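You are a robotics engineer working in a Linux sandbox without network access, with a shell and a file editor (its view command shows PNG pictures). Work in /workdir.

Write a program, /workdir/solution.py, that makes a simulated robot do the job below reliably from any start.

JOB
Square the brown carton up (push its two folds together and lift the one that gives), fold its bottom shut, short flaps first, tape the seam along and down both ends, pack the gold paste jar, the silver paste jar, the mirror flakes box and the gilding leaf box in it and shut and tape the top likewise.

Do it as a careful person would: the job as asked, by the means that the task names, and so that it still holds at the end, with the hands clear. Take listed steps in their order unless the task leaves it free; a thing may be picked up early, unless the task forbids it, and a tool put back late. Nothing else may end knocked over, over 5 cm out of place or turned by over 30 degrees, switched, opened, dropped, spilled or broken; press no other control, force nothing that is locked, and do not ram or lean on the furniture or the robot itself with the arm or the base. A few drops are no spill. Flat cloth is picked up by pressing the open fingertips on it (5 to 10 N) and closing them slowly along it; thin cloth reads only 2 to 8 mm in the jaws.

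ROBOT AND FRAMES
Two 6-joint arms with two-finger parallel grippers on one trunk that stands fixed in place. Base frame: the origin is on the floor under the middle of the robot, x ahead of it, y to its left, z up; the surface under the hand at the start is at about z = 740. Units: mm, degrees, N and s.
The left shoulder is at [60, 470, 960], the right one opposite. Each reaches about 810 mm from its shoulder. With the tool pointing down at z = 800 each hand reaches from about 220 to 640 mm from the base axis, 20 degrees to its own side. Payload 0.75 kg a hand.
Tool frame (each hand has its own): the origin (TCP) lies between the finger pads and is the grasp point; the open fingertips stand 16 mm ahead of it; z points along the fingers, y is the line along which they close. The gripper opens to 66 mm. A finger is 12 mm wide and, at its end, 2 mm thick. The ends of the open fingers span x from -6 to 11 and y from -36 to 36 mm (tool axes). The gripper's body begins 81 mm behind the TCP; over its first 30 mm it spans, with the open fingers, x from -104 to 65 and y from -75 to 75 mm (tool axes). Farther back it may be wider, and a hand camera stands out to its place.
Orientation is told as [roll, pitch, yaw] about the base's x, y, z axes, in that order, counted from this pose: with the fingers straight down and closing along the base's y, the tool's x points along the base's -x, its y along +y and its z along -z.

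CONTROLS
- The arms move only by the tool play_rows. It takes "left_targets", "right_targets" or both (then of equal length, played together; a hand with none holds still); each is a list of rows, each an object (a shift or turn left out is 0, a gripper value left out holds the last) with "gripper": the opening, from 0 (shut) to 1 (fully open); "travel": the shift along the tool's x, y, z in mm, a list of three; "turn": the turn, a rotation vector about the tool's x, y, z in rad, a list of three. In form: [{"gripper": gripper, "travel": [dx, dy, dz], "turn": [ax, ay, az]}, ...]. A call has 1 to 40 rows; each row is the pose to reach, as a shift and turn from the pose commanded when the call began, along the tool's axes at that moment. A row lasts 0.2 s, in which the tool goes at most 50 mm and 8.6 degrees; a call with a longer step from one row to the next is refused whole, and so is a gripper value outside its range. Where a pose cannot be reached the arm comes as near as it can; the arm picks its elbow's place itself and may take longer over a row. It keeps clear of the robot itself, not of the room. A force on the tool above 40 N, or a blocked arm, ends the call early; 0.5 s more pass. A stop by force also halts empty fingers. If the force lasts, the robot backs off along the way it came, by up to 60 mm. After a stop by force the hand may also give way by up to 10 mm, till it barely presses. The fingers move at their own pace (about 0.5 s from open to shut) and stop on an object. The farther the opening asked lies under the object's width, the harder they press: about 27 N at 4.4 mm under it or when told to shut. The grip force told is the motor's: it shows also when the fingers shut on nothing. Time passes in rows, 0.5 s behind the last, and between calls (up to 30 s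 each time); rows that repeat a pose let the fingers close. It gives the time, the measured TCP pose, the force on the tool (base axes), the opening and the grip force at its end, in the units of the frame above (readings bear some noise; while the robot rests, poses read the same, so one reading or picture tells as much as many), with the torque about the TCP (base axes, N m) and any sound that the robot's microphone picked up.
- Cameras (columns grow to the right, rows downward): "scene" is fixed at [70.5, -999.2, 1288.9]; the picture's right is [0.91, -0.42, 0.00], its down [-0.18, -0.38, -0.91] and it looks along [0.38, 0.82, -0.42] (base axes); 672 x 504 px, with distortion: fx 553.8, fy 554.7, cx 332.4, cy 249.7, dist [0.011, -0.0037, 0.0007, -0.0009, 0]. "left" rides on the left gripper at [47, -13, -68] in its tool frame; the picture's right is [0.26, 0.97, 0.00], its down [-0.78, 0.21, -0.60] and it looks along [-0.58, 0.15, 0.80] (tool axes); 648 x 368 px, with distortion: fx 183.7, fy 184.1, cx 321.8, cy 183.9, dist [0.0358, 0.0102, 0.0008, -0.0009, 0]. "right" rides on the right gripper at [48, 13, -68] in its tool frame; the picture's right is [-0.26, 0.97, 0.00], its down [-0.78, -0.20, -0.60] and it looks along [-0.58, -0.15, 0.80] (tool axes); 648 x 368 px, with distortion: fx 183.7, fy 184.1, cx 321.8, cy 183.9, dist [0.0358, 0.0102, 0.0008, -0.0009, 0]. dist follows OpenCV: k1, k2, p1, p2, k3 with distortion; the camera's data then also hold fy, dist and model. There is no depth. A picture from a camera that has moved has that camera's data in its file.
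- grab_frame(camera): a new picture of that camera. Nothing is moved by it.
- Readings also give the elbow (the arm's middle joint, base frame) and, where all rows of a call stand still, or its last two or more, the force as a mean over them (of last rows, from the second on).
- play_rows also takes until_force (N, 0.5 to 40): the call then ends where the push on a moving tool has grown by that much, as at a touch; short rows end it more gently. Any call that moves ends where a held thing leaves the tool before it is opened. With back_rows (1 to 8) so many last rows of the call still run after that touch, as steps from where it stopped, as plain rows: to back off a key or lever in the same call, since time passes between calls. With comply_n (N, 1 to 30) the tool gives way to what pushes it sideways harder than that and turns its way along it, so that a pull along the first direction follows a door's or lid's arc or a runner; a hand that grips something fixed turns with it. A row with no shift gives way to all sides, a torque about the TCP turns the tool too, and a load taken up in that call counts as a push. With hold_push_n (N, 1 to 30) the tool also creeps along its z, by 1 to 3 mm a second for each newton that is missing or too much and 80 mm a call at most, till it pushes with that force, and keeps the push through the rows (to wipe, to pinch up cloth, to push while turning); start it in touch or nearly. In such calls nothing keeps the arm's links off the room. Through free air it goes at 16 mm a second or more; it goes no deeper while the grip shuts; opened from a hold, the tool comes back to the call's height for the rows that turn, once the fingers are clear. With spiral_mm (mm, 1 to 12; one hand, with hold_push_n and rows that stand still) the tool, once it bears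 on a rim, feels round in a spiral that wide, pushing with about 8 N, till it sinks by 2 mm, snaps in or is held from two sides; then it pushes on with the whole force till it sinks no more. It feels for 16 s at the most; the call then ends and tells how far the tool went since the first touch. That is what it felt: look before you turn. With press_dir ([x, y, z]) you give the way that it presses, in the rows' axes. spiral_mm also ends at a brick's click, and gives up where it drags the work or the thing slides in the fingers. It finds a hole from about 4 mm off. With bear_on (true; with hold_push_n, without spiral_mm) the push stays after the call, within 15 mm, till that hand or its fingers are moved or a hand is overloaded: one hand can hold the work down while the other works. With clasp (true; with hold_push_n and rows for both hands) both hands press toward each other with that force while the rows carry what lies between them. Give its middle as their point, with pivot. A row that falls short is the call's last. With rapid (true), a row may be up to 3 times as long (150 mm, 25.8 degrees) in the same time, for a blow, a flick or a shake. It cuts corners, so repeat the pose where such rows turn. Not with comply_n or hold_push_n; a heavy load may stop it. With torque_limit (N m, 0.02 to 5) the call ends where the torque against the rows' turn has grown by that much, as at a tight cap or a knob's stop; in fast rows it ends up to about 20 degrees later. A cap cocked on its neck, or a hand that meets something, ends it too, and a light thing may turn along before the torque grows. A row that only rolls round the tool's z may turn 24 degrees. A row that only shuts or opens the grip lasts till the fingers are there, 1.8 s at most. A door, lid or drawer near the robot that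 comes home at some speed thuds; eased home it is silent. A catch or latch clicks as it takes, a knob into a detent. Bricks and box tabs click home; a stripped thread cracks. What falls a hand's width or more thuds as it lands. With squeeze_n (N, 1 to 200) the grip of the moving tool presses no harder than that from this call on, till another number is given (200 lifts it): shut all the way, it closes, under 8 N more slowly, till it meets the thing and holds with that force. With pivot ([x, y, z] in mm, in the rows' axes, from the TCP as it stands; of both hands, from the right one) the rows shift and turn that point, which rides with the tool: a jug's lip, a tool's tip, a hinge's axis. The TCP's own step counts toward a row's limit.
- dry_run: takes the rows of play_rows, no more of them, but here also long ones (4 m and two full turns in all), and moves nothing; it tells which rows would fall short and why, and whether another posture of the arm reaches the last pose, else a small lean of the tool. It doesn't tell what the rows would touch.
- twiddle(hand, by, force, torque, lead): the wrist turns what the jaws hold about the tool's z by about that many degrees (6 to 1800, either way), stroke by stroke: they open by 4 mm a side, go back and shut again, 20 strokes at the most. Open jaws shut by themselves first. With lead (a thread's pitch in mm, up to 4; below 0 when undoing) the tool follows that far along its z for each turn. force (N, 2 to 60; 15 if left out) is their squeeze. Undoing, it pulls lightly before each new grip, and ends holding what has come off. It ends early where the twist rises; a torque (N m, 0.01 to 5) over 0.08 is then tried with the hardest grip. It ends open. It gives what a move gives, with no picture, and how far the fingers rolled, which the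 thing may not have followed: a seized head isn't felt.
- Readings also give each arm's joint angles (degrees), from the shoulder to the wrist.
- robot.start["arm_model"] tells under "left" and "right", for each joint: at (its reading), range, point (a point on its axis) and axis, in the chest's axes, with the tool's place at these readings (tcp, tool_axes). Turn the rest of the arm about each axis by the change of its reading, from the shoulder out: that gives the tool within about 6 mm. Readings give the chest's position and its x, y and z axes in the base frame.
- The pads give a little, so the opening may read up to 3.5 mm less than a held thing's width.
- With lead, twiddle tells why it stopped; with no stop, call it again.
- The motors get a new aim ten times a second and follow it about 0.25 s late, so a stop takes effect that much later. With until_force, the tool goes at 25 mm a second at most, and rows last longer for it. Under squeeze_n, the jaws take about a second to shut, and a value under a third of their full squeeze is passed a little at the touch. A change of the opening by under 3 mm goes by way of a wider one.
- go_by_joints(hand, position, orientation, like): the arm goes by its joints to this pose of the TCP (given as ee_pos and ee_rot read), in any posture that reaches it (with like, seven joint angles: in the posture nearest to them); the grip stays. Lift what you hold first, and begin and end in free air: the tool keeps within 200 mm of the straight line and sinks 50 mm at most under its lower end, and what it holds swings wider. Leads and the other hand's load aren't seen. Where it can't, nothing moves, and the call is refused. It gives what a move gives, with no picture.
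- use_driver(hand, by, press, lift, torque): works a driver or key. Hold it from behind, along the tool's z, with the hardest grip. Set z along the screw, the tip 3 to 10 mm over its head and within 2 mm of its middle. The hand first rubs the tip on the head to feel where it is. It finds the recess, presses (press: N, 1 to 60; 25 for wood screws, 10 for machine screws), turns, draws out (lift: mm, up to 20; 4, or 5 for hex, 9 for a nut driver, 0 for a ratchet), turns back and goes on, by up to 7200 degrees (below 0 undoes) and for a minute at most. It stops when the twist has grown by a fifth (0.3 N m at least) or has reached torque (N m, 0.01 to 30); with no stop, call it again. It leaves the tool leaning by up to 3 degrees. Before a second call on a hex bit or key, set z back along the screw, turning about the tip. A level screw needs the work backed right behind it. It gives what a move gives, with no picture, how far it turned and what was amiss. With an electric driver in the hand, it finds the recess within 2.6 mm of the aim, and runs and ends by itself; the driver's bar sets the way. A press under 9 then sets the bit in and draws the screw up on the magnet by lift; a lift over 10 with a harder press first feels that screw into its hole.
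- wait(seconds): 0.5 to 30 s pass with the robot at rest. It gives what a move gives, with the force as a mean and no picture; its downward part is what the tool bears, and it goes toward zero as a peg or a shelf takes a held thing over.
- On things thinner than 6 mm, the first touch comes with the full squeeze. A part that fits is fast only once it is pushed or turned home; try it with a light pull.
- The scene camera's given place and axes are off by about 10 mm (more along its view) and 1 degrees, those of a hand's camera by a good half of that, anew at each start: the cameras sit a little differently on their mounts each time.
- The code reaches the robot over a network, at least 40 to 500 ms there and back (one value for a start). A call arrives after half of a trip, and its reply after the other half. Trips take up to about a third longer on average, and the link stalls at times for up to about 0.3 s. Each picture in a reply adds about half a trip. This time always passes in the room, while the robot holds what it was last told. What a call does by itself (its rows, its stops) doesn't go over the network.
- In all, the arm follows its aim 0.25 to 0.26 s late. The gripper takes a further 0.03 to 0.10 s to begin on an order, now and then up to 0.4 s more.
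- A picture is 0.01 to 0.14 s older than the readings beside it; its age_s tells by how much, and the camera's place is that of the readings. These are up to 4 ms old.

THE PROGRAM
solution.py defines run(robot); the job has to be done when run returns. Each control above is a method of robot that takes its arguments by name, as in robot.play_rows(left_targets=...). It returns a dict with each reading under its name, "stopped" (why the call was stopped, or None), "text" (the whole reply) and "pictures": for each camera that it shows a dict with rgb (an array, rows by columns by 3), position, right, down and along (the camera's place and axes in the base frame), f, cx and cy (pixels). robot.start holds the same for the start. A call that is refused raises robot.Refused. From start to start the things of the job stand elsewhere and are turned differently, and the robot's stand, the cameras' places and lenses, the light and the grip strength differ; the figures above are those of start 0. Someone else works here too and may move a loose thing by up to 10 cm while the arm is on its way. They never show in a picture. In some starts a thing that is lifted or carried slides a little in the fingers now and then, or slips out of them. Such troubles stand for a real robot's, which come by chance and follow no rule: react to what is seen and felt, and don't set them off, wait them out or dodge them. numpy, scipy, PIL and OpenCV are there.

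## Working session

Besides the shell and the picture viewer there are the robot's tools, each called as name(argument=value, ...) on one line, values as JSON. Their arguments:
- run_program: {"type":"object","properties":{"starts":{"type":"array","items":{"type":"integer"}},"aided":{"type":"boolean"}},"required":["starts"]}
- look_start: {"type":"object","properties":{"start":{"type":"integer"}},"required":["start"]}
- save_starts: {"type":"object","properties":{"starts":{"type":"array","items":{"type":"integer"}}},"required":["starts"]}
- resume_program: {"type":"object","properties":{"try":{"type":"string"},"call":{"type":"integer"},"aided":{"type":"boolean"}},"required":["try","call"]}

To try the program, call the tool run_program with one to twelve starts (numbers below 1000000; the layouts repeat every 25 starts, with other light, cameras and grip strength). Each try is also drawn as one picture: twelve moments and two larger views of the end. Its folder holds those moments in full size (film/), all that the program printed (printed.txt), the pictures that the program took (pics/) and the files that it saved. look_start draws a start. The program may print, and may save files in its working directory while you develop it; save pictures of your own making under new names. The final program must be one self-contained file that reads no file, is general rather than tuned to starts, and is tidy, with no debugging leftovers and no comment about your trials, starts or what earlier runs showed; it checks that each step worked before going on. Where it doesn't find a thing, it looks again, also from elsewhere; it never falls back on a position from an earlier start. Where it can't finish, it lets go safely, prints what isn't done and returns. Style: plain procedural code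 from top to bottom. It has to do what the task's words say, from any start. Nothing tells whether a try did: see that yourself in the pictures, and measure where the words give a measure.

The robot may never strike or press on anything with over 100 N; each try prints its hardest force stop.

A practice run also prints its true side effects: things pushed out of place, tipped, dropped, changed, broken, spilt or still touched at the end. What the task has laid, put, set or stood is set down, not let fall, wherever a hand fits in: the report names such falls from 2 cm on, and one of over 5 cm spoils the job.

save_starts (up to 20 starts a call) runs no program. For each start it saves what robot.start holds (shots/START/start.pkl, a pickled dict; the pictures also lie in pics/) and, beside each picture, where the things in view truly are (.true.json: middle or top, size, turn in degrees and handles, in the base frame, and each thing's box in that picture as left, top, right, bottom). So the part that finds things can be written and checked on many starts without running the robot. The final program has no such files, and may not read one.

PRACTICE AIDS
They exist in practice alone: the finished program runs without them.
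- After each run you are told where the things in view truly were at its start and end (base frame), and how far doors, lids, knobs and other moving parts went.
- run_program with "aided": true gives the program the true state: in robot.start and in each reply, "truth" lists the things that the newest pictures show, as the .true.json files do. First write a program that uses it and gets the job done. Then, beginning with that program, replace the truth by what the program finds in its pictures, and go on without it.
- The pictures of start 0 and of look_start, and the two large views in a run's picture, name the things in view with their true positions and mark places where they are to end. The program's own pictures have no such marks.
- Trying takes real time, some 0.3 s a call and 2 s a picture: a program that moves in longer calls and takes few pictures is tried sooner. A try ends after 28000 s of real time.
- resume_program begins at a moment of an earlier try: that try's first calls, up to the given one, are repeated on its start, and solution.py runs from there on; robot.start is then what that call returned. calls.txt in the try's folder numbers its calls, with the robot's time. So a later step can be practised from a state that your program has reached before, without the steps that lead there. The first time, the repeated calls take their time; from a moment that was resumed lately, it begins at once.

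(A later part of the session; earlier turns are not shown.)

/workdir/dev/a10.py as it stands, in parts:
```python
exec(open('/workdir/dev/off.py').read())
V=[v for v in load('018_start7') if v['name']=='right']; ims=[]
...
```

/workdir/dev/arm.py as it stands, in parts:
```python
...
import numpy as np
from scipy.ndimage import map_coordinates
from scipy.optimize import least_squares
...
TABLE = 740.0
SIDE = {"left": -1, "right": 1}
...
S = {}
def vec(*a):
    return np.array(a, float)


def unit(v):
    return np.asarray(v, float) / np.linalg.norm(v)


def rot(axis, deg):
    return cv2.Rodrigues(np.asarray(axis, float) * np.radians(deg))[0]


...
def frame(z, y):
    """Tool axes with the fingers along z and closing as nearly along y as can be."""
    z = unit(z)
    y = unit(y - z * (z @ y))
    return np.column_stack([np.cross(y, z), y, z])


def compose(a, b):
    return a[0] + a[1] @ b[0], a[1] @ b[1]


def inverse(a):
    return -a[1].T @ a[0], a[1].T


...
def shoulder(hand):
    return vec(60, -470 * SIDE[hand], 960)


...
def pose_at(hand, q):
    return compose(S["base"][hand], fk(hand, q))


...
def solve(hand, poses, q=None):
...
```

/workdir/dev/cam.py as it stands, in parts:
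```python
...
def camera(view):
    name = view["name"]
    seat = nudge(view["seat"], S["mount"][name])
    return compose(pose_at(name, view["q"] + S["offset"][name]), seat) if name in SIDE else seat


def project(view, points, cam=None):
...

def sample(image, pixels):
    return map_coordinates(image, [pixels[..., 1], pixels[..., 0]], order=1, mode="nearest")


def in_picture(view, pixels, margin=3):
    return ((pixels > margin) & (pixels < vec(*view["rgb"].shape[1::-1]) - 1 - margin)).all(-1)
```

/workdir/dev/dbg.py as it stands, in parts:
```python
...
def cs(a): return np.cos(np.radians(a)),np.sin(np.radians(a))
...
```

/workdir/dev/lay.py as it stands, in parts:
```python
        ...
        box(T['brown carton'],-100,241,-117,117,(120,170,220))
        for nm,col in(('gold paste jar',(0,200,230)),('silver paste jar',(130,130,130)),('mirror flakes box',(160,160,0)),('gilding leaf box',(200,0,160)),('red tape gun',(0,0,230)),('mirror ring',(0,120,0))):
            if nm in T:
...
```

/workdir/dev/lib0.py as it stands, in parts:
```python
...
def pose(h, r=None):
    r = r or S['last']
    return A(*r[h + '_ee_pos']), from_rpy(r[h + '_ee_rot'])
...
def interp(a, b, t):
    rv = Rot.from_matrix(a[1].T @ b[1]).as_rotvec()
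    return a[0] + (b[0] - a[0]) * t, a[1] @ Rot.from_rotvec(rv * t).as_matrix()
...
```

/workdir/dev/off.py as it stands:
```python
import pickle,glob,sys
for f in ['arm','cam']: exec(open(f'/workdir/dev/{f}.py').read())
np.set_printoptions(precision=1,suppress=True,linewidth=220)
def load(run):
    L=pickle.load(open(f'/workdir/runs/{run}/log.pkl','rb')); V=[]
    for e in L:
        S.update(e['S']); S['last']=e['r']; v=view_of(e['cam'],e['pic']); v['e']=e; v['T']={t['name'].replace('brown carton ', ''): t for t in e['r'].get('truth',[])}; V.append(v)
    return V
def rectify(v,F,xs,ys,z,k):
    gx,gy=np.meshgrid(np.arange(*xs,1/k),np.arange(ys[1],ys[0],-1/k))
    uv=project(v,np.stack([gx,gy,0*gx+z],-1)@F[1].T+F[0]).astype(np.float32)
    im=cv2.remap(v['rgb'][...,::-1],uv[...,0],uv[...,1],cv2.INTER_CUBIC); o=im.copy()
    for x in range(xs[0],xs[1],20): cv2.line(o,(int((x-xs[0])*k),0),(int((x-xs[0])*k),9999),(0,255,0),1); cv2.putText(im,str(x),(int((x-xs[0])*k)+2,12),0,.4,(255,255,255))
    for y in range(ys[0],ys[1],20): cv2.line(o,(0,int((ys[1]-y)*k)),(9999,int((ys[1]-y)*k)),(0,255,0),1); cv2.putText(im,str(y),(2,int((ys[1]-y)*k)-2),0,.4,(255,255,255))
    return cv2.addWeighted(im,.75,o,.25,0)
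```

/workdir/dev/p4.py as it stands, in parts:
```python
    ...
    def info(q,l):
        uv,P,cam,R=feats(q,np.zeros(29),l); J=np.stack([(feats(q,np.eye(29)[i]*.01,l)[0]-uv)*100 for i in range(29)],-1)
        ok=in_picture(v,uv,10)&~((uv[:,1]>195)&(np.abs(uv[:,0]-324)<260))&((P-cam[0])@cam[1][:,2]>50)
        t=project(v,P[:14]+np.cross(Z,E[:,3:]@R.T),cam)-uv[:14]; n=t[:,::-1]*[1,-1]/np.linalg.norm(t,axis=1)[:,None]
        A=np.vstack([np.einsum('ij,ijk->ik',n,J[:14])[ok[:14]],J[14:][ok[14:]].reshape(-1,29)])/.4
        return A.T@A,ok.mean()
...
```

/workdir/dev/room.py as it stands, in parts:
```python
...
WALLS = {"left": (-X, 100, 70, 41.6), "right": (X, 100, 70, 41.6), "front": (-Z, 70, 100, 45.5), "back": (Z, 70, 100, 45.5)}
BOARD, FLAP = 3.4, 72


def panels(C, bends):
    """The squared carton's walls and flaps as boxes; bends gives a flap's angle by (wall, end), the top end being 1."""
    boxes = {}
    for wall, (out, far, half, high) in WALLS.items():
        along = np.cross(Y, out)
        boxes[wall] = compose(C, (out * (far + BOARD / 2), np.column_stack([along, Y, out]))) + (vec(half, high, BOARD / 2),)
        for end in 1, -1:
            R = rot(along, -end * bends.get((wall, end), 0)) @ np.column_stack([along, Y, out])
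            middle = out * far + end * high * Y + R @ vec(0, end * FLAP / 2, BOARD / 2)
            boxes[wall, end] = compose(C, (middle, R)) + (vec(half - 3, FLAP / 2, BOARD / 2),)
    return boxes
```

View /workdir/v/a.png

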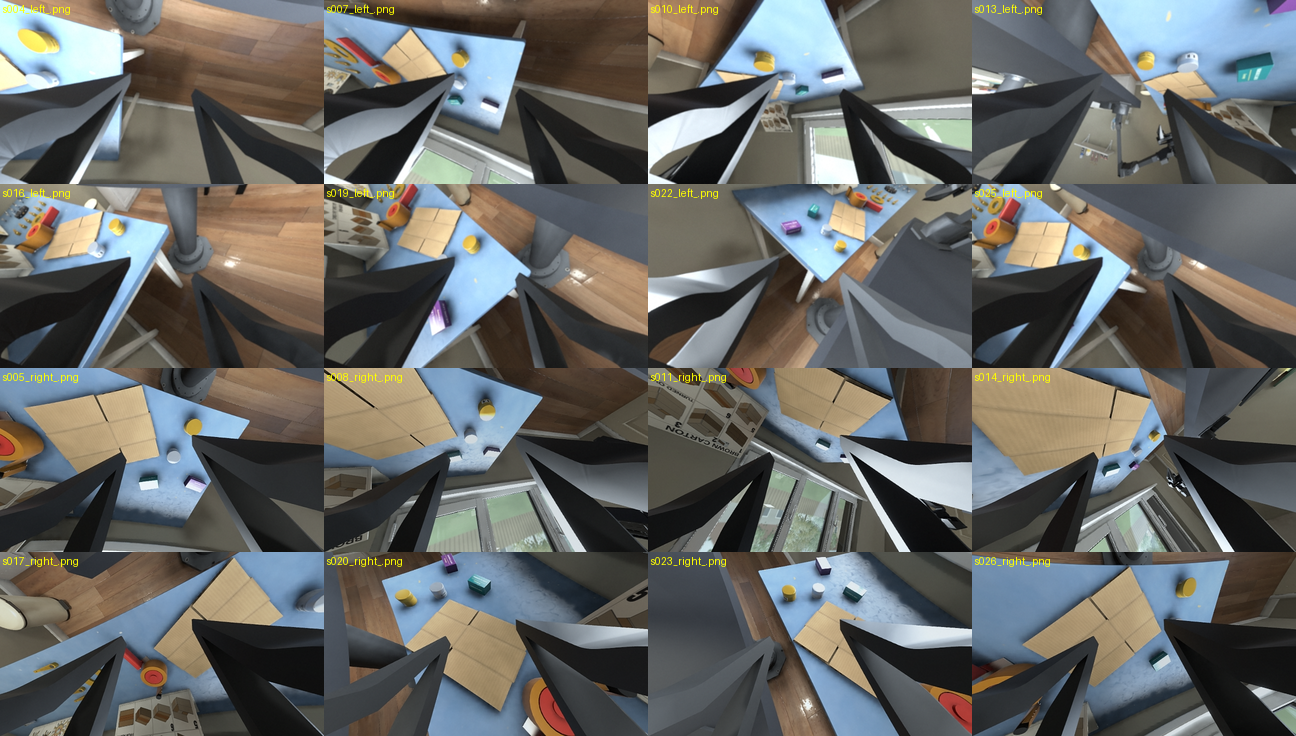

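```bash
cd /workdir/dev; python3 - <<'E'
s=open('room.py').read()
s=s[:s.index('WALLS =')]+'''BOARD, FLAP = 3.4, 72
CORNERS = np.array([(x, y, z) for x in (-1, 1) for y in (-1, 1) for z in (-1, 1)])
ITEMS = {"gold paste jar": vec(52, 52, 36), "silver paste jar": vec(52, 52, 36),
         "mirror flakes box": vec(80, 46, 34), "gilding leaf box": vec(85, 50, 28)}
ROLLER, GUN_GRIP = vec(141.5, -51, 0), vec(-56, -17, 0)


def corners(box):
    return box[0] + (CORNERS * box[2]) @ box[1].T


def block(pose, middle, half):
    return pose[0] + pose[1] @ middle, pose[1], vec(*half)


def drum(box):
    ring = [(*cs(a), z) for a in range(0, 360, 15) for z in (-1, 1)]
    return box[0] + (ring * box[2]) @ box[1].T


def panels(C, wall=90, bends=(0,) * 8):
    """The carton's walls and flaps as boxes. C's x runs along the seam and its z toward the end whose flaps are the
    first four bends: the short ones at -x and +x, then the long ones at -y and +y."""
    c, s = cs(wall)
    walls = [(-100 * X, vec(-s, -c, 0), 70, 41.6), (100 * X, vec(s, c, 0), 70, 41.6),
             (vec(70 * c, -70 * s, 0), -Y, 100, 45.5), (vec(-70 * c, 70 * s, 0), Y, 100, 45.5)]
    boxes = []
    for k, (middle, out, half, high) in enumerate(walls):
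        middle, along = middle + out * BOARD / 2, vec(out[1], -out[0], 0)
        boxes.append((middle, np.column_stack([along, out, Z]), vec(half + 1, BOARD / 2, high + 1)))
        for end, bend in (1, bends[k]), (-1, bends[k + 4]):
            R = rot(along, end * bend) @ np.column_stack([along, out, Z])
            boxes.append((middle + end * (high * Z + FLAP / 2 * R[:, 2]), R, vec(half - 3, BOARD / 2, FLAP / 2)))
    return [compose(C, box) + box[2:] for box in boxes]


def lying(x, y, yaw, wall):
    """The carton's pose as it lies on a long wall with its middle at x, y; z is toward the bottom flaps."""
    c, s = cs(wall)
    return compose((vec(x, y, TABLE), rot(Z, yaw)), (vec(70 * c, 0, BOARD + 70 * s), rot(X, -90)))


def item_box(name, at):
    return vec(at[0], at[1], TABLE + ITEMS[name][2] / 2), rot(Z, at[2]), ITEMS[name] / 2


def item_parts(name, box):
    return [(name, drum(box) if "jar" in name else corners(box))]


def gun_on_table(at):
    return vec(at[0], at[1], TABLE + 29), rot(Z, at[2])


def gun_parts(G):
    return [("gun", corners(block(G, vec(-88, -17, 0), (65, 11, 17)))), ("gun", drum(block(G, vec(36.5, 8.5, 0), (54, 54, 25))))]
'''
s=s.replace("z is toward the bottom flaps","z is toward the top flaps")
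open('room.py','w').write(s)
s=open('arm.py').read()
s=s.replace("def rot(axis","def cs(deg):\n    return np.cos(np.radians(deg)), np.sin(np.radians(deg))\n\n\ndef rot(axis").replace("return np.asarray(v, float) / np.linalg.norm(v)","return np.asarray(v, float) / (np.linalg.norm(v, axis=-1, keepdims=True) + 1e-12)")
open('arm.py','w').write(s)
E
cat > see.py <<'E'


def ramp(x, a, b):
    return np.clip((x - a) / (b - a), 0, 1)


def likeness(view, name):
    """For each pixel, how much its colour is that of the named thing."""
    if name not in view:
        r, g, b = np.moveaxis(cv2.GaussianBlur(view["rgb"].astype(np.float32), (0, 0), 0.7), -1, 0)
        view[name] = ramp((r - b) / (r + g + b + 30), 0.0, 0.1) if name != "table" else ramp((b - r) / (r + g + b + 30), 0.02, 0.08)
    return view[name]


def lookup(image, pixels):
    h, w = image.shape[:2]
    return image[np.clip(pixels[..., 1] + 0.5, 0, h - 1).astype(int), np.clip(pixels[..., 0] + 0.5, 0, w - 1).astype(int)]


def cone(eye, points):
    """The corners on a convex part's outline as seen from the eye, and the inward normals of the planes through them."""
    d = points - eye
    c = d @ frame(unit(d).mean(0), vec(0.6, 0.7, 0.3))
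    ring = cv2.convexHull((c[:, :2] / np.maximum(c[:, 2:], 1)).astype(np.float32), returnPoints=False)[:, 0]
    return ring, unit(np.cross(d[ring], d[np.roll(ring, -1)]))


def in_sight(view, points, margin=0.04):
    """Which points are in the picture and not behind the camera's own fingers."""
    cam = camera(view)
    d = unit(points - cam[0])
    seen = in_picture(view, project(view, points, cam)) & (d @ cam[1][:, 2] > 0.3)
    if view["name"] in SIDE:
        p, R = pose_at(view["name"], view["q"] + S["offset"][view["name"]])
        finger = np.array([(x, view["width"] / 2 + y, z) for xs, ys, z in (((-2, 9), (0, 2), 16), ((-28, 28), (3, 28), -45),
                                                                           ((-28, 0), (3, 28), -70)) for x in xs for y in ys])
        for side in -1, 1:
            seen &= (d @ cone(cam[0], p + (finger * (1, side, 1)) @ R.T)[1].T < -margin).any(-1)
    return seen


def outline(view, parts):
    """Points on the parts' visible outline: their weights on the parts' corners, outward normals in the picture, and names."""
    cam, points = camera(view), np.vstack([p for _, p in parts])
    cones = [cone(cam[0], p) for _, p in parts]
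    firsts = np.cumsum([0] + [len(p) for _, p in parts])
    rows = []
    for k, (ring, normals) in enumerate(cones):
        i, j = firsts[k] + ring, firsts[k] + np.roll(ring, -1)
        run = np.r_[0, np.cumsum(np.linalg.norm(unit(points[i] - cam[0]) - unit(points[j] - cam[0]), axis=1))]
        step = max(4 / view["f"], run[-1] / 40)
        at = np.interp(np.arange(step / 2, run[-1], step), run, np.arange(len(run)))
        e = at.astype(int)
        rows.append(np.c_[i[e], j[e], at - e, -normals[e], 0 * e + k])
    rows = np.vstack(rows)
    (i, j), t, out, owner = rows[:, :2].T.astype(int), rows[:, 2], rows[:, 3:6], rows[:, 6].astype(int)
    weights = np.eye(len(points))[i] * (1 - t[:, None]) + np.eye(len(points))[j] * t[:, None]
    spots, names = weights @ points, np.array([n for n, _ in parts])[owner]
    keep, far = in_sight(view, spots), np.linalg.norm(spots - cam[0], axis=1)
    for (name, part), (_, normals) in zip(parts, cones):
        matters = (names == name) | (np.linalg.norm(part.mean(0) - cam[0]) < far)
        for px in 0.3, 2, 4:
            keep &= ~(matters & ((unit(spots - cam[0]) + out * px / view["f"]) @ normals.T > 0).all(1))
    here = project(view, spots, cam)
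    normal = unit((project(view, spots + 0.2 * unit(points[j] - points[i]), cam) - here)[:, ::-1] * (1, -1))
    return weights[keep], normal[keep], names[keep]


def linearise(shape, x, views):
    """For each view: the outline's pixels, how they change with x, their normals and names."""
    lines = [outline(view, shape(x)) for view in views]
    pixels = []
    for dx in np.vstack([np.eye(len(x)) * 0.05, 0 * x]):
        points = np.vstack([p for _, p in shape(x + dx)])
        pixels.append([project(view, line[0] @ points) for view, line in zip(views, lines)])
    return [(p[-1], np.stack([(q - p[-1]) / 0.05 for q in p[:-1]], -1)) + line[1:] for p, line in zip(zip(*pixels), lines)]


def likeness_at(view, names, pixels):
    values = np.zeros(pixels.shape[:-1], np.float32)
    for name in set(names):
        values[names == name] = lookup(likeness(view, name), pixels[names == name])
    return values


def search(shape, x0, sigma, views, rounds=7, tries=400):
    """Coarse fit: draw values round x0 and home in on those that put the things' colours inside the outline only."""
    random, x, spread = np.random.default_rng(0), x0, np.diag(sigma**2.0)
    for k in range(rounds):
        dx = random.multivariate_normal(0 * x0, spread, tries)
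        score = -(((x + dx - x0) / sigma)**2).sum(1) / 2
        for view, (pixels, J, normals, names) in zip(views, linearise(shape, x, views)):
            moved = pixels[:, None] + np.swapaxes(J @ dx.T, 1, 2)
            for px in (4, 10) if k < rounds / 2 else (2, 5):
                score += (likeness_at(view, names, moved - px * normals[:, None])
                          * (1 - likeness_at(view, names, moved + px * normals[:, None]))).sum(0)
        best = dx[np.argsort(-score)[:tries // 14]]
        x, spread = x + best.mean(0), 0.75 * np.cov(best.T) + 0.25 * spread
    return x


def edge_offsets(view, pixels, normals, names, reach):
    """How far along its normal each outline point is from the edge in the picture, and whether one was found."""
    s = np.arange(-reach - 4, reach + 4.1, 0.5)
    line = pixels[:, None] + s[:, None] * normals[:, None]
    like = likeness_at(view, names, line)
    step = correlate1d(like, np.r_[[1] * 6, 0, 0, 0, [-1] * 6] / 6, axis=1, mode="nearest")
    across = normals[:, None, ::-1] * (1, -1)
    colour = sum(cv2.remap(view["rgb"].astype(np.float32), (line + t * across).astype(np.float32), None, cv2.INTER_LINEAR) for t in (-1, 0, 1))
    slope = np.linalg.norm(gaussian_filter1d(colour / 3, 1.2, axis=1, order=1), axis=2)
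    slope_peak = (slope >= np.roll(slope, 1, 1)) & (slope >= np.roll(slope, -1, 1)) & (np.abs(s) <= reach)
    k = np.clip((slope_peak * np.sqrt(slope) * np.maximum(step, 0)**2 * np.exp(-(s / reach)**2)).argmax(1), 1, len(s) - 2)
    n = np.arange(len(k))
    a, b, c = slope[n, k - 1], slope[n, k], slope[n, k + 1]
    return s[k] + 0.25 * np.clip((c - a) / (2 * b - a - c + 1e-6), -1, 1), slope_peak[n, k] & (step[n, k] > 0.35)


def refine(shape, x, x0, sigma, views, reaches=(6, 3, 2.5)):
    """Fine fit to the edges in the pictures. Gives the values, and for each thing the share of its outline that was found."""
    for reach in reaches:
        A, miss, found, names = [np.zeros((0, len(x)))], [[]], [[]], [[]]
        for view, (pixels, J, normals, who) in zip(views, linearise(shape, x, views)):
            if len(pixels):
                offsets, ok = edge_offsets(view, pixels, normals, who, reach)
                A, miss, found, names = A + [np.einsum("ij,ijk->ik", normals, J)], miss + [offsets], found + [ok], names + [who]
        A, miss, found, names = map(np.concatenate, (A, miss, found, names))
        dx = 0 * x
        for scale in np.geomspace(reach / 2, 0.5, 6):
            w = found / (1 + ((miss - A @ dx) / scale)**2)
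            dx = np.linalg.solve((A.T * w) @ A + np.diag(sigma**-2.0), (A.T * w) @ miss + (x0 - x) / sigma**2)
        x = x + dx
    shape(x)
    good = found * (np.abs(miss - A @ dx) < 1.3)
    S["fit"] = (miss - A @ dx)[found > 0]
    return x, {name: good[names == name].sum() / ((names == name).sum() + 3) for name, _ in shape(x)}


ARM_SIGMA = vec(1, 1, 1, 3, 3, 3, 6, 6, 6, 0.7, 0.7, 0.7, 5, 5, 5, 1, 1, 1)


def set_arm(hand, x):
    R = rot(x[15:18], 1)
    S["offset"][hand], S["mount"][hand], S["base"][hand] = x[:6], x[6:12], (shoulder(hand) - R @ shoulder(hand) + x[12:15], R)


def carton_parts(boxes):
    return [("carton", corners(box)) for box in boxes]


def flat_boxes(at):
    return panels(lying(*at, 2.2), 2.2)


CELL = 5
GRID = np.stack(np.meshgrid(np.arange(150, 851.0, CELL), np.arange(-850, 501.0, CELL), [0], indexing="ij"), -1)[:, :, 0]


def plan_view(views, name, z):
    """The likeness on a level of the table's grid, averaged over the views that see each cell."""
    total, count = 0, 0.3
    for view in views:
        seen = in_sight(view, GRID + z * Z)
        total, count = total + seen * lookup(likeness(view, name), project(view, GRID + z * Z)), count + seen
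    return (total / count).astype(np.float32)


def best_match(maps, stamps, yaws):
    """Where and how turned the stamps (functions of x and y) add up highest over their maps."""
    span = np.arange(-50, 51) * CELL
    x, y = np.meshgrid(span, span, indexing="ij")
    found = []
    for yaw in yaws:
        c, s = cs(yaw)
        kernels = [stamp(c * x + s * y, c * y - s * x).astype(np.float32) for stamp in stamps]
        score = sum(cv2.filter2D(m, -1, k / k.sum(), borderType=cv2.BORDER_CONSTANT) for m, k in zip(maps, kernels))
        found.append((score.max(), *GRID.reshape(-1, 3)[score.argmax(), :2], yaw))
    return vec(*max(found)[1:])


def spot_flat(views):
    inside = lambda x, y, grow=0: (np.abs(x - 70) < 170 + grow) & (np.abs(y) < 116 + grow)
    brown, blue = plan_view(views, "carton", TABLE + 8), plan_view(views, "table", TABLE)
    return best_match([brown, 2 * blue], [inside, lambda x, y: inside(x, y, 60) & ~inside(x, y, 10)], range(-180, 0, 6))


def calibrate(views):
    flat = spot_flat(views)
    S["flat0"] = flat
    arms = []
    for hand in SIDE:
        def one(x):
            set_arm(hand, x)
            return carton_parts(flat_boxes(x[18:]))
        own, x0, sigma = [v for v in views if v["name"] == hand], np.r_[np.zeros(18), flat], np.r_[ARM_SIGMA, 25, 25, 6]
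        arms.append(refine(one, search(one, x0, sigma, own, 9), x0, sigma, own, (10, 6, 4))[0])

    def both(x):
        set_arm("left", x[:18])
        set_arm("right", x[18:36])
        return carton_parts(flat_boxes(x[36:]))
    x0, sigma = np.r_[np.zeros(36), flat], np.r_[ARM_SIGMA, ARM_SIGMA, 99, 99, 99]
    return refine(both, np.r_[arms[0][:18], arms[1]], x0, sigma, [v for v in views if v["name"] in SIDE], (12, 6, 3, 2.5))
E
sed -i 's/from scipy.ndimage import map_coordinates/from scipy.ndimage import correlate1d, gaussian_filter1d/' arm.py
python3 - <<'E'
s=open('/workdir/dev/cam.py').read()
a=s.index('def sample'); b=s.index('def in_picture'); open('/workdir/dev/cam.py','w').write(s[:a]+s[b:])
E
cat > vo.py <<'E'
import os; os.environ['OMP_NUM_THREADS']=os.environ['OPENBLAS_NUM_THREADS']='1'
exec(open('/workdir/dev/off.py').read())
for f in ['room','see']: exec(compile(open(f'/workdir/dev/{f}.py').read(),f'/workdir/dev/{f}.py','exec'))
import time,copy
from multiprocessing import Pool
cv2.setNumThreads(1)
def tr(V):
    T={}
    for v in V: T.update(v['T'])
    return T
def draw(v,parts,k=1,crop=None):
    im=cv2.resize(v['rgb'][...,::-1],None,fx=k,fy=k,interpolation=cv2.INTER_CUBIC); w,n,names=outline(v,parts); px=project(v,w@np.vstack([p for _,p in parts]))
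    if len(px):
        o,ok=edge_offsets(v,px,n,names,2.5)
        for p,g in zip(px,ok&(np.abs(o)<1.3)): cv2.circle(im,tuple(((p+.5)*k).astype(int).tolist()),1,(0,255,0) if g else (0,0,255),-1)
    if crop:
        c=(px.min(0)+px.max(0))/2*k if len(px) else (300,200); im=cv2.getRectSubPix(im,crop,(float(int(c[0])),float(int(c[1]))))
    return im
def sheet(ims,cols):
    ims=ims+[0*ims[0]]*(-len(ims)%cols); cv2.imwrite('/workdir/v/a.png',np.vstack([np.hstack(ims[i:i+cols]) for i in range(0,len(ims),cols)]))
E
cat > t1.py <<'E'
exec(open('/workdir/dev/vo.py').read())
def job(run):
    V=load(run); t=time.time(); x,sh=calibrate(V); c=tr(V)['brown carton']; T=vec(*c['centre'][:2],c['yaw'])
    print(run,'%.0fs'%(time.time()-t),S['flat0']-T,x[36:]-T,'%.2f %.2f %.2f'%(sh['carton'],np.median(S['fit']),np.median(np.abs(S['fit']))),np.abs(x[:36]/np.r_[ARM_SIGMA,ARM_SIGMA]).max().round(1),flush=True); return run,x
pickle.dump(dict(Pool(2).map(job,[p.split('/')[-1] for p in sorted(glob.glob('/workdir/runs/043*'))],1)),open('/workdir/v/c43.pkl','wb'))
E
python3 t1.py
```

```text
043_start28 4s [14.  2. -2.] [ 2.3 -3.7 -0.2] 0.92 -0.04 0.24 1.3
043_start30 4s [10. -5.  1.] [-3.  -0.8 -0.1] 0.82 -0.03 0.19 1.1
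043_start33 4s [10.  5.  0.] [ 5.7 -3.9 -0.7] 0.96 -0.04 0.19 1.0
043_start36 4s [  4. -17.  -5.] [-6.4  1.4  0.2] 0.92 -0.02 0.22 1.6
043_start39 4s [11.  2.  1.] [-4.  -6.6 -0.4] 0.96 -0.07 0.24 2.0
043_start40 4s [24. 93.  7.] [ 2.1 -0.4 -0.4] 0.80 -0.03 0.20 1.5
043_start42 4s [28.  6. -6.] [ 0.1  1.6 -0.2] 0.86 -0.02 0.19 1.6
043_start43 4s [29.  3. -4.] [ 3.2 -8.6 -0.4] 0.92 -0.07 0.21 1.6
043_start44 3s [14.  5.  0.] [-0.1  0.5  0.3] 0.91 -0.01 0.20 1.1
043_start46 4s [ 135.   35. -178.] [ 128.9   36.6 -179.8] 0.91 -0.04 0.38 3.2
043_start47 3s [  2.   0. -10.] [ 7.  -4.9 -0.5] 0.92 0.01 0.21 1.2
043_start48 4s [16. 16. -8.] [10.5  7.9  1.4] 0.95 -0.02 0.19 1.4
```

```bash
cd /workdir/dev; cat > t2.py <<'E'
exec(open('/workdir/dev/vo.py').read())
C=pickle.load(open('/workdir/v/c43.pkl','rb')); rng=np.random.default_rng(0)
im=np.full((640,1200,3),255,np.uint8)
col={'gold paste jar':(0,200,220),'silver paste jar':(0,0,0),'mirror flakes box':(120,160,0),'gilding leaf box':(200,0,160),'carton':(30,90,150),'table':(255,150,80),'handle':(0,0,255),'roll':(0,255,0),'floor':(150,150,150)}
for run,x in C.items():
    if '46' in run: continue
    V=load(run)[:16]; set_arm('left',x[:18]); set_arm('right',x[18:36]); T=tr(V); c=T['brown carton']
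    G=compose((vec(*x[36:38],0),rot(Z,x[38])),inverse((vec(*c['centre'][:2],0),rot(Z,c['yaw']))))
    for v in V:
        P={n:vec(*T[n]['centre'])+rng.uniform(-10,10,(4,3)) for n in ITEMS}
        P['carton']=vec(*c['centre'])+rng.uniform(-60,60,(3,3))*[1,1,0]; P['floor']=np.array([[350,500,0.]])
        P['table']=np.array([[700,0,740.],[330,T['red tape gun']['centre'][1]-110,740],vec(*c['centre'])+rot(Z,c['yaw'])@vec(-112,60,0)])
        g=T['red tape gun']; P['handle']=vec(*g['centre'])+np.array([[-120,-17,8],[-80,-17,-4]])@rot(Z,g['yaw']).T; P['roll']=vec(*g['centre'])+np.array([[36,55,22],[-10,8,22]])@rot(Z,g['yaw']).T
        for n,p in P.items():
            for r,g_,b in lookup(cv2.blur(v['rgb'],(2,2)),project(v,p[in_sight(v,p)])).astype(float):
                s=r+g_+b+30; u,w=(r-b)/s,(g_-(r+b)/2)/s
                cv2.circle(im,(int(450+1200*u),int(320-1400*w)),1,col[n],-1)
for u in np.arange(-.3,.61,.1): cv2.line(im,(int(450+1200*u),0),(int(450+1200*u),640),(220,220,220)); cv2.putText(im,'%.1f'%u,(int(450+1200*u),630),0,.4,(0,0,0))
for w in np.arange(-.2,.21,.05): cv2.line(im,(0,int(320-1400*w)),(1200,int(320-1400*w)),(220,220,220)); cv2.putText(im,'%.2f'%w,(0,int(320-1400*w)),0,.4,(0,0,0))
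cv2.imwrite('/workdir/v/a.png',im)
E
python3 t2.py
```

```text
(no output)
```

View /workdir/v/a.png

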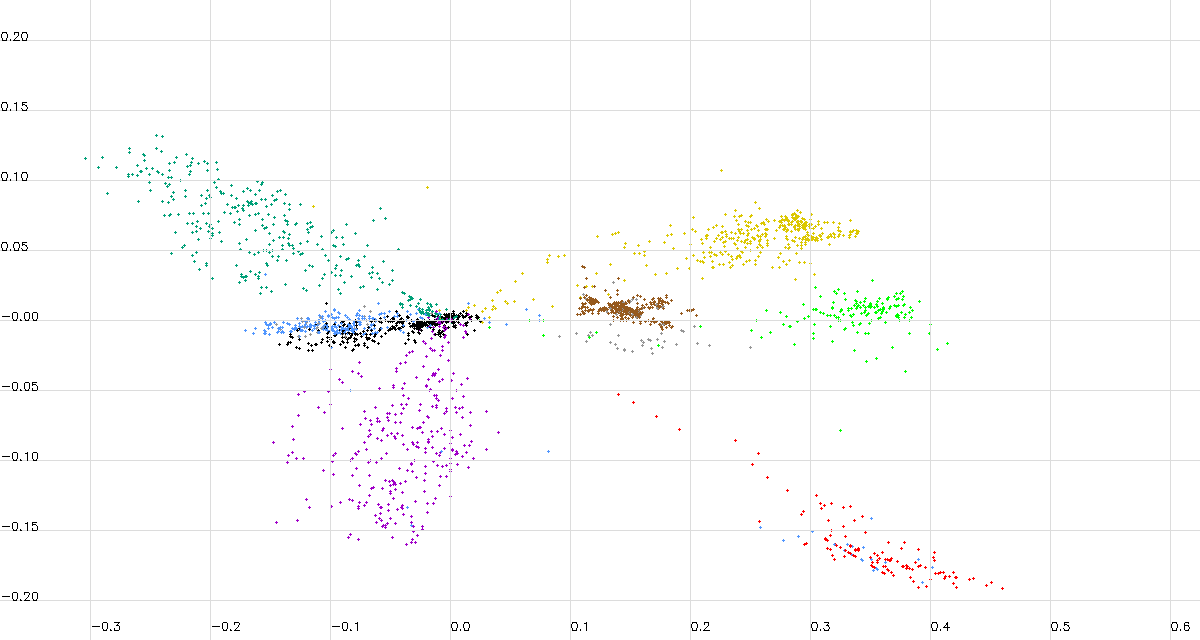

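```bash
cd /workdir/dev; cat > t3.py <<'E'
exec(open('/workdir/dev/vo.py').read())
C=pickle.load(open('/workdir/v/c43.pkl','rb')); ims=[]
for run,x in list(C.items())[:8]:
    V=load(run); set_arm('left',x[:18]); set_arm('right',x[18:36]); T=tr(V); c=T['brown carton']
    G=compose((vec(*x[36:38],0),rot(Z,x[38])),inverse((vec(*c['centre'][:2],0),rot(Z,c['yaw'])))); p=G[0]+G[1]@T['silver paste jar']['centre']; row=[]
    for v in V:
        if in_sight(v,p[None])[0]:
            n=int(v['f']*110/((p-camera(v)[0])@camera(v)[1][:,2])); row.append(cv2.resize(cv2.getRectSubPix(v['rgb'][...,::-1].copy(),(n,n),tuple(project(v,p))),(96,96),interpolation=cv2.INTER_CUBIC))
    ims+=(row+[0*row[0]]*13)[:13]
sheet(ims,13)
E
python3 t3.py
```

```text
(no output)
```

View /workdir/v/a.png

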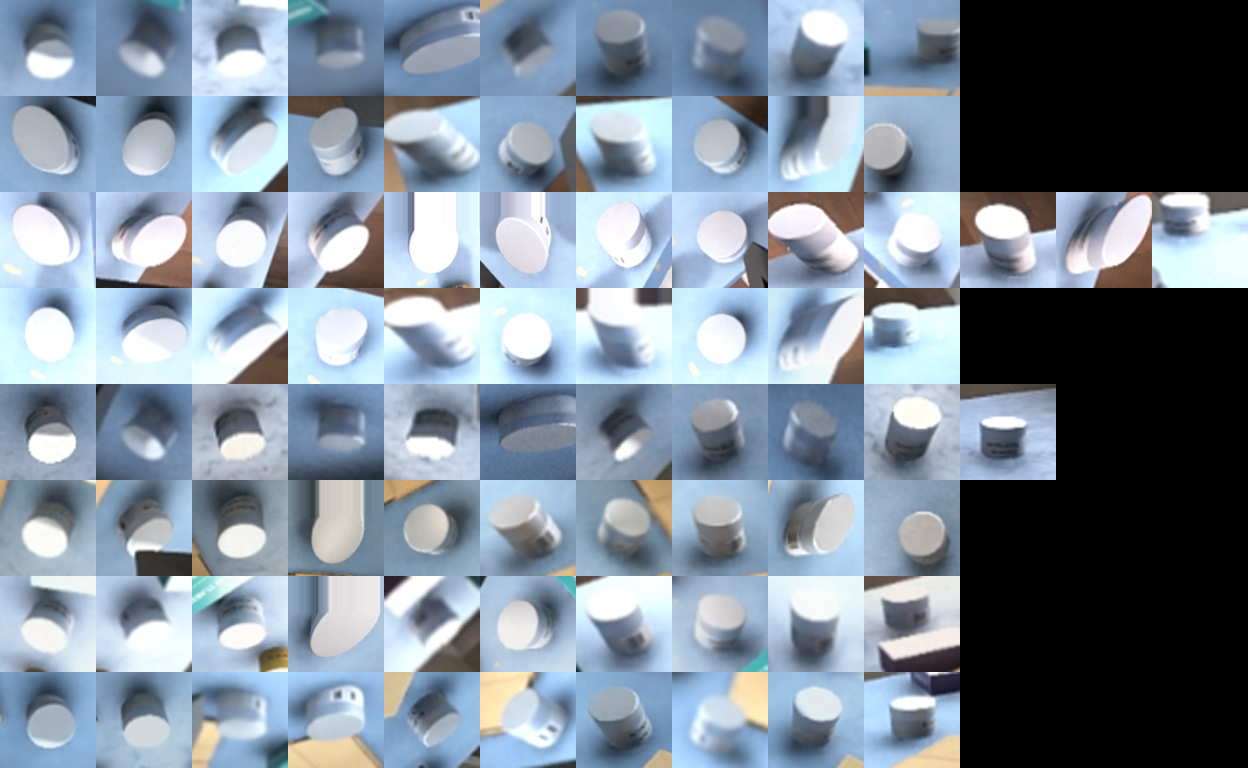

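```bash
cd /workdir; ls; ls dev
```

```text
__pycache__
dev
pics
runs
shots
solution.py
start0
v
a1.py
a10.py
a11.py
a12.py
a13.py
a2.py
a3.py
a4.py
a5.py
a6.py
a7.py
a8.py
a9.py
arm.py
cam.py
crop.py
dbg.py
e1.py
e10.py
e11.py
e12.py
e13.py
e14.py
e15.py
e16.py
e17.py
e18.py
e19.py
e2.py
e20.py
e21.py
e22.py
e23.py
e24.py
e25.py
e26.py
e27.py
e28.py
e29.py
e3.py
e30.py
e31.py
e32.py
e33.py
e4.py
e5.py
e6.py
e7.py
e8.py
e9.py
hm.py
kin.py
lay.py
lib0.py
mk.sh
mock.py
mont.py
o.sh
off.py
p1.py
p2.py
p3.py
p4.py
rd.py
room.py
see.py
t1.py
t2.py
t3.py
vis0.py
vo.py
```

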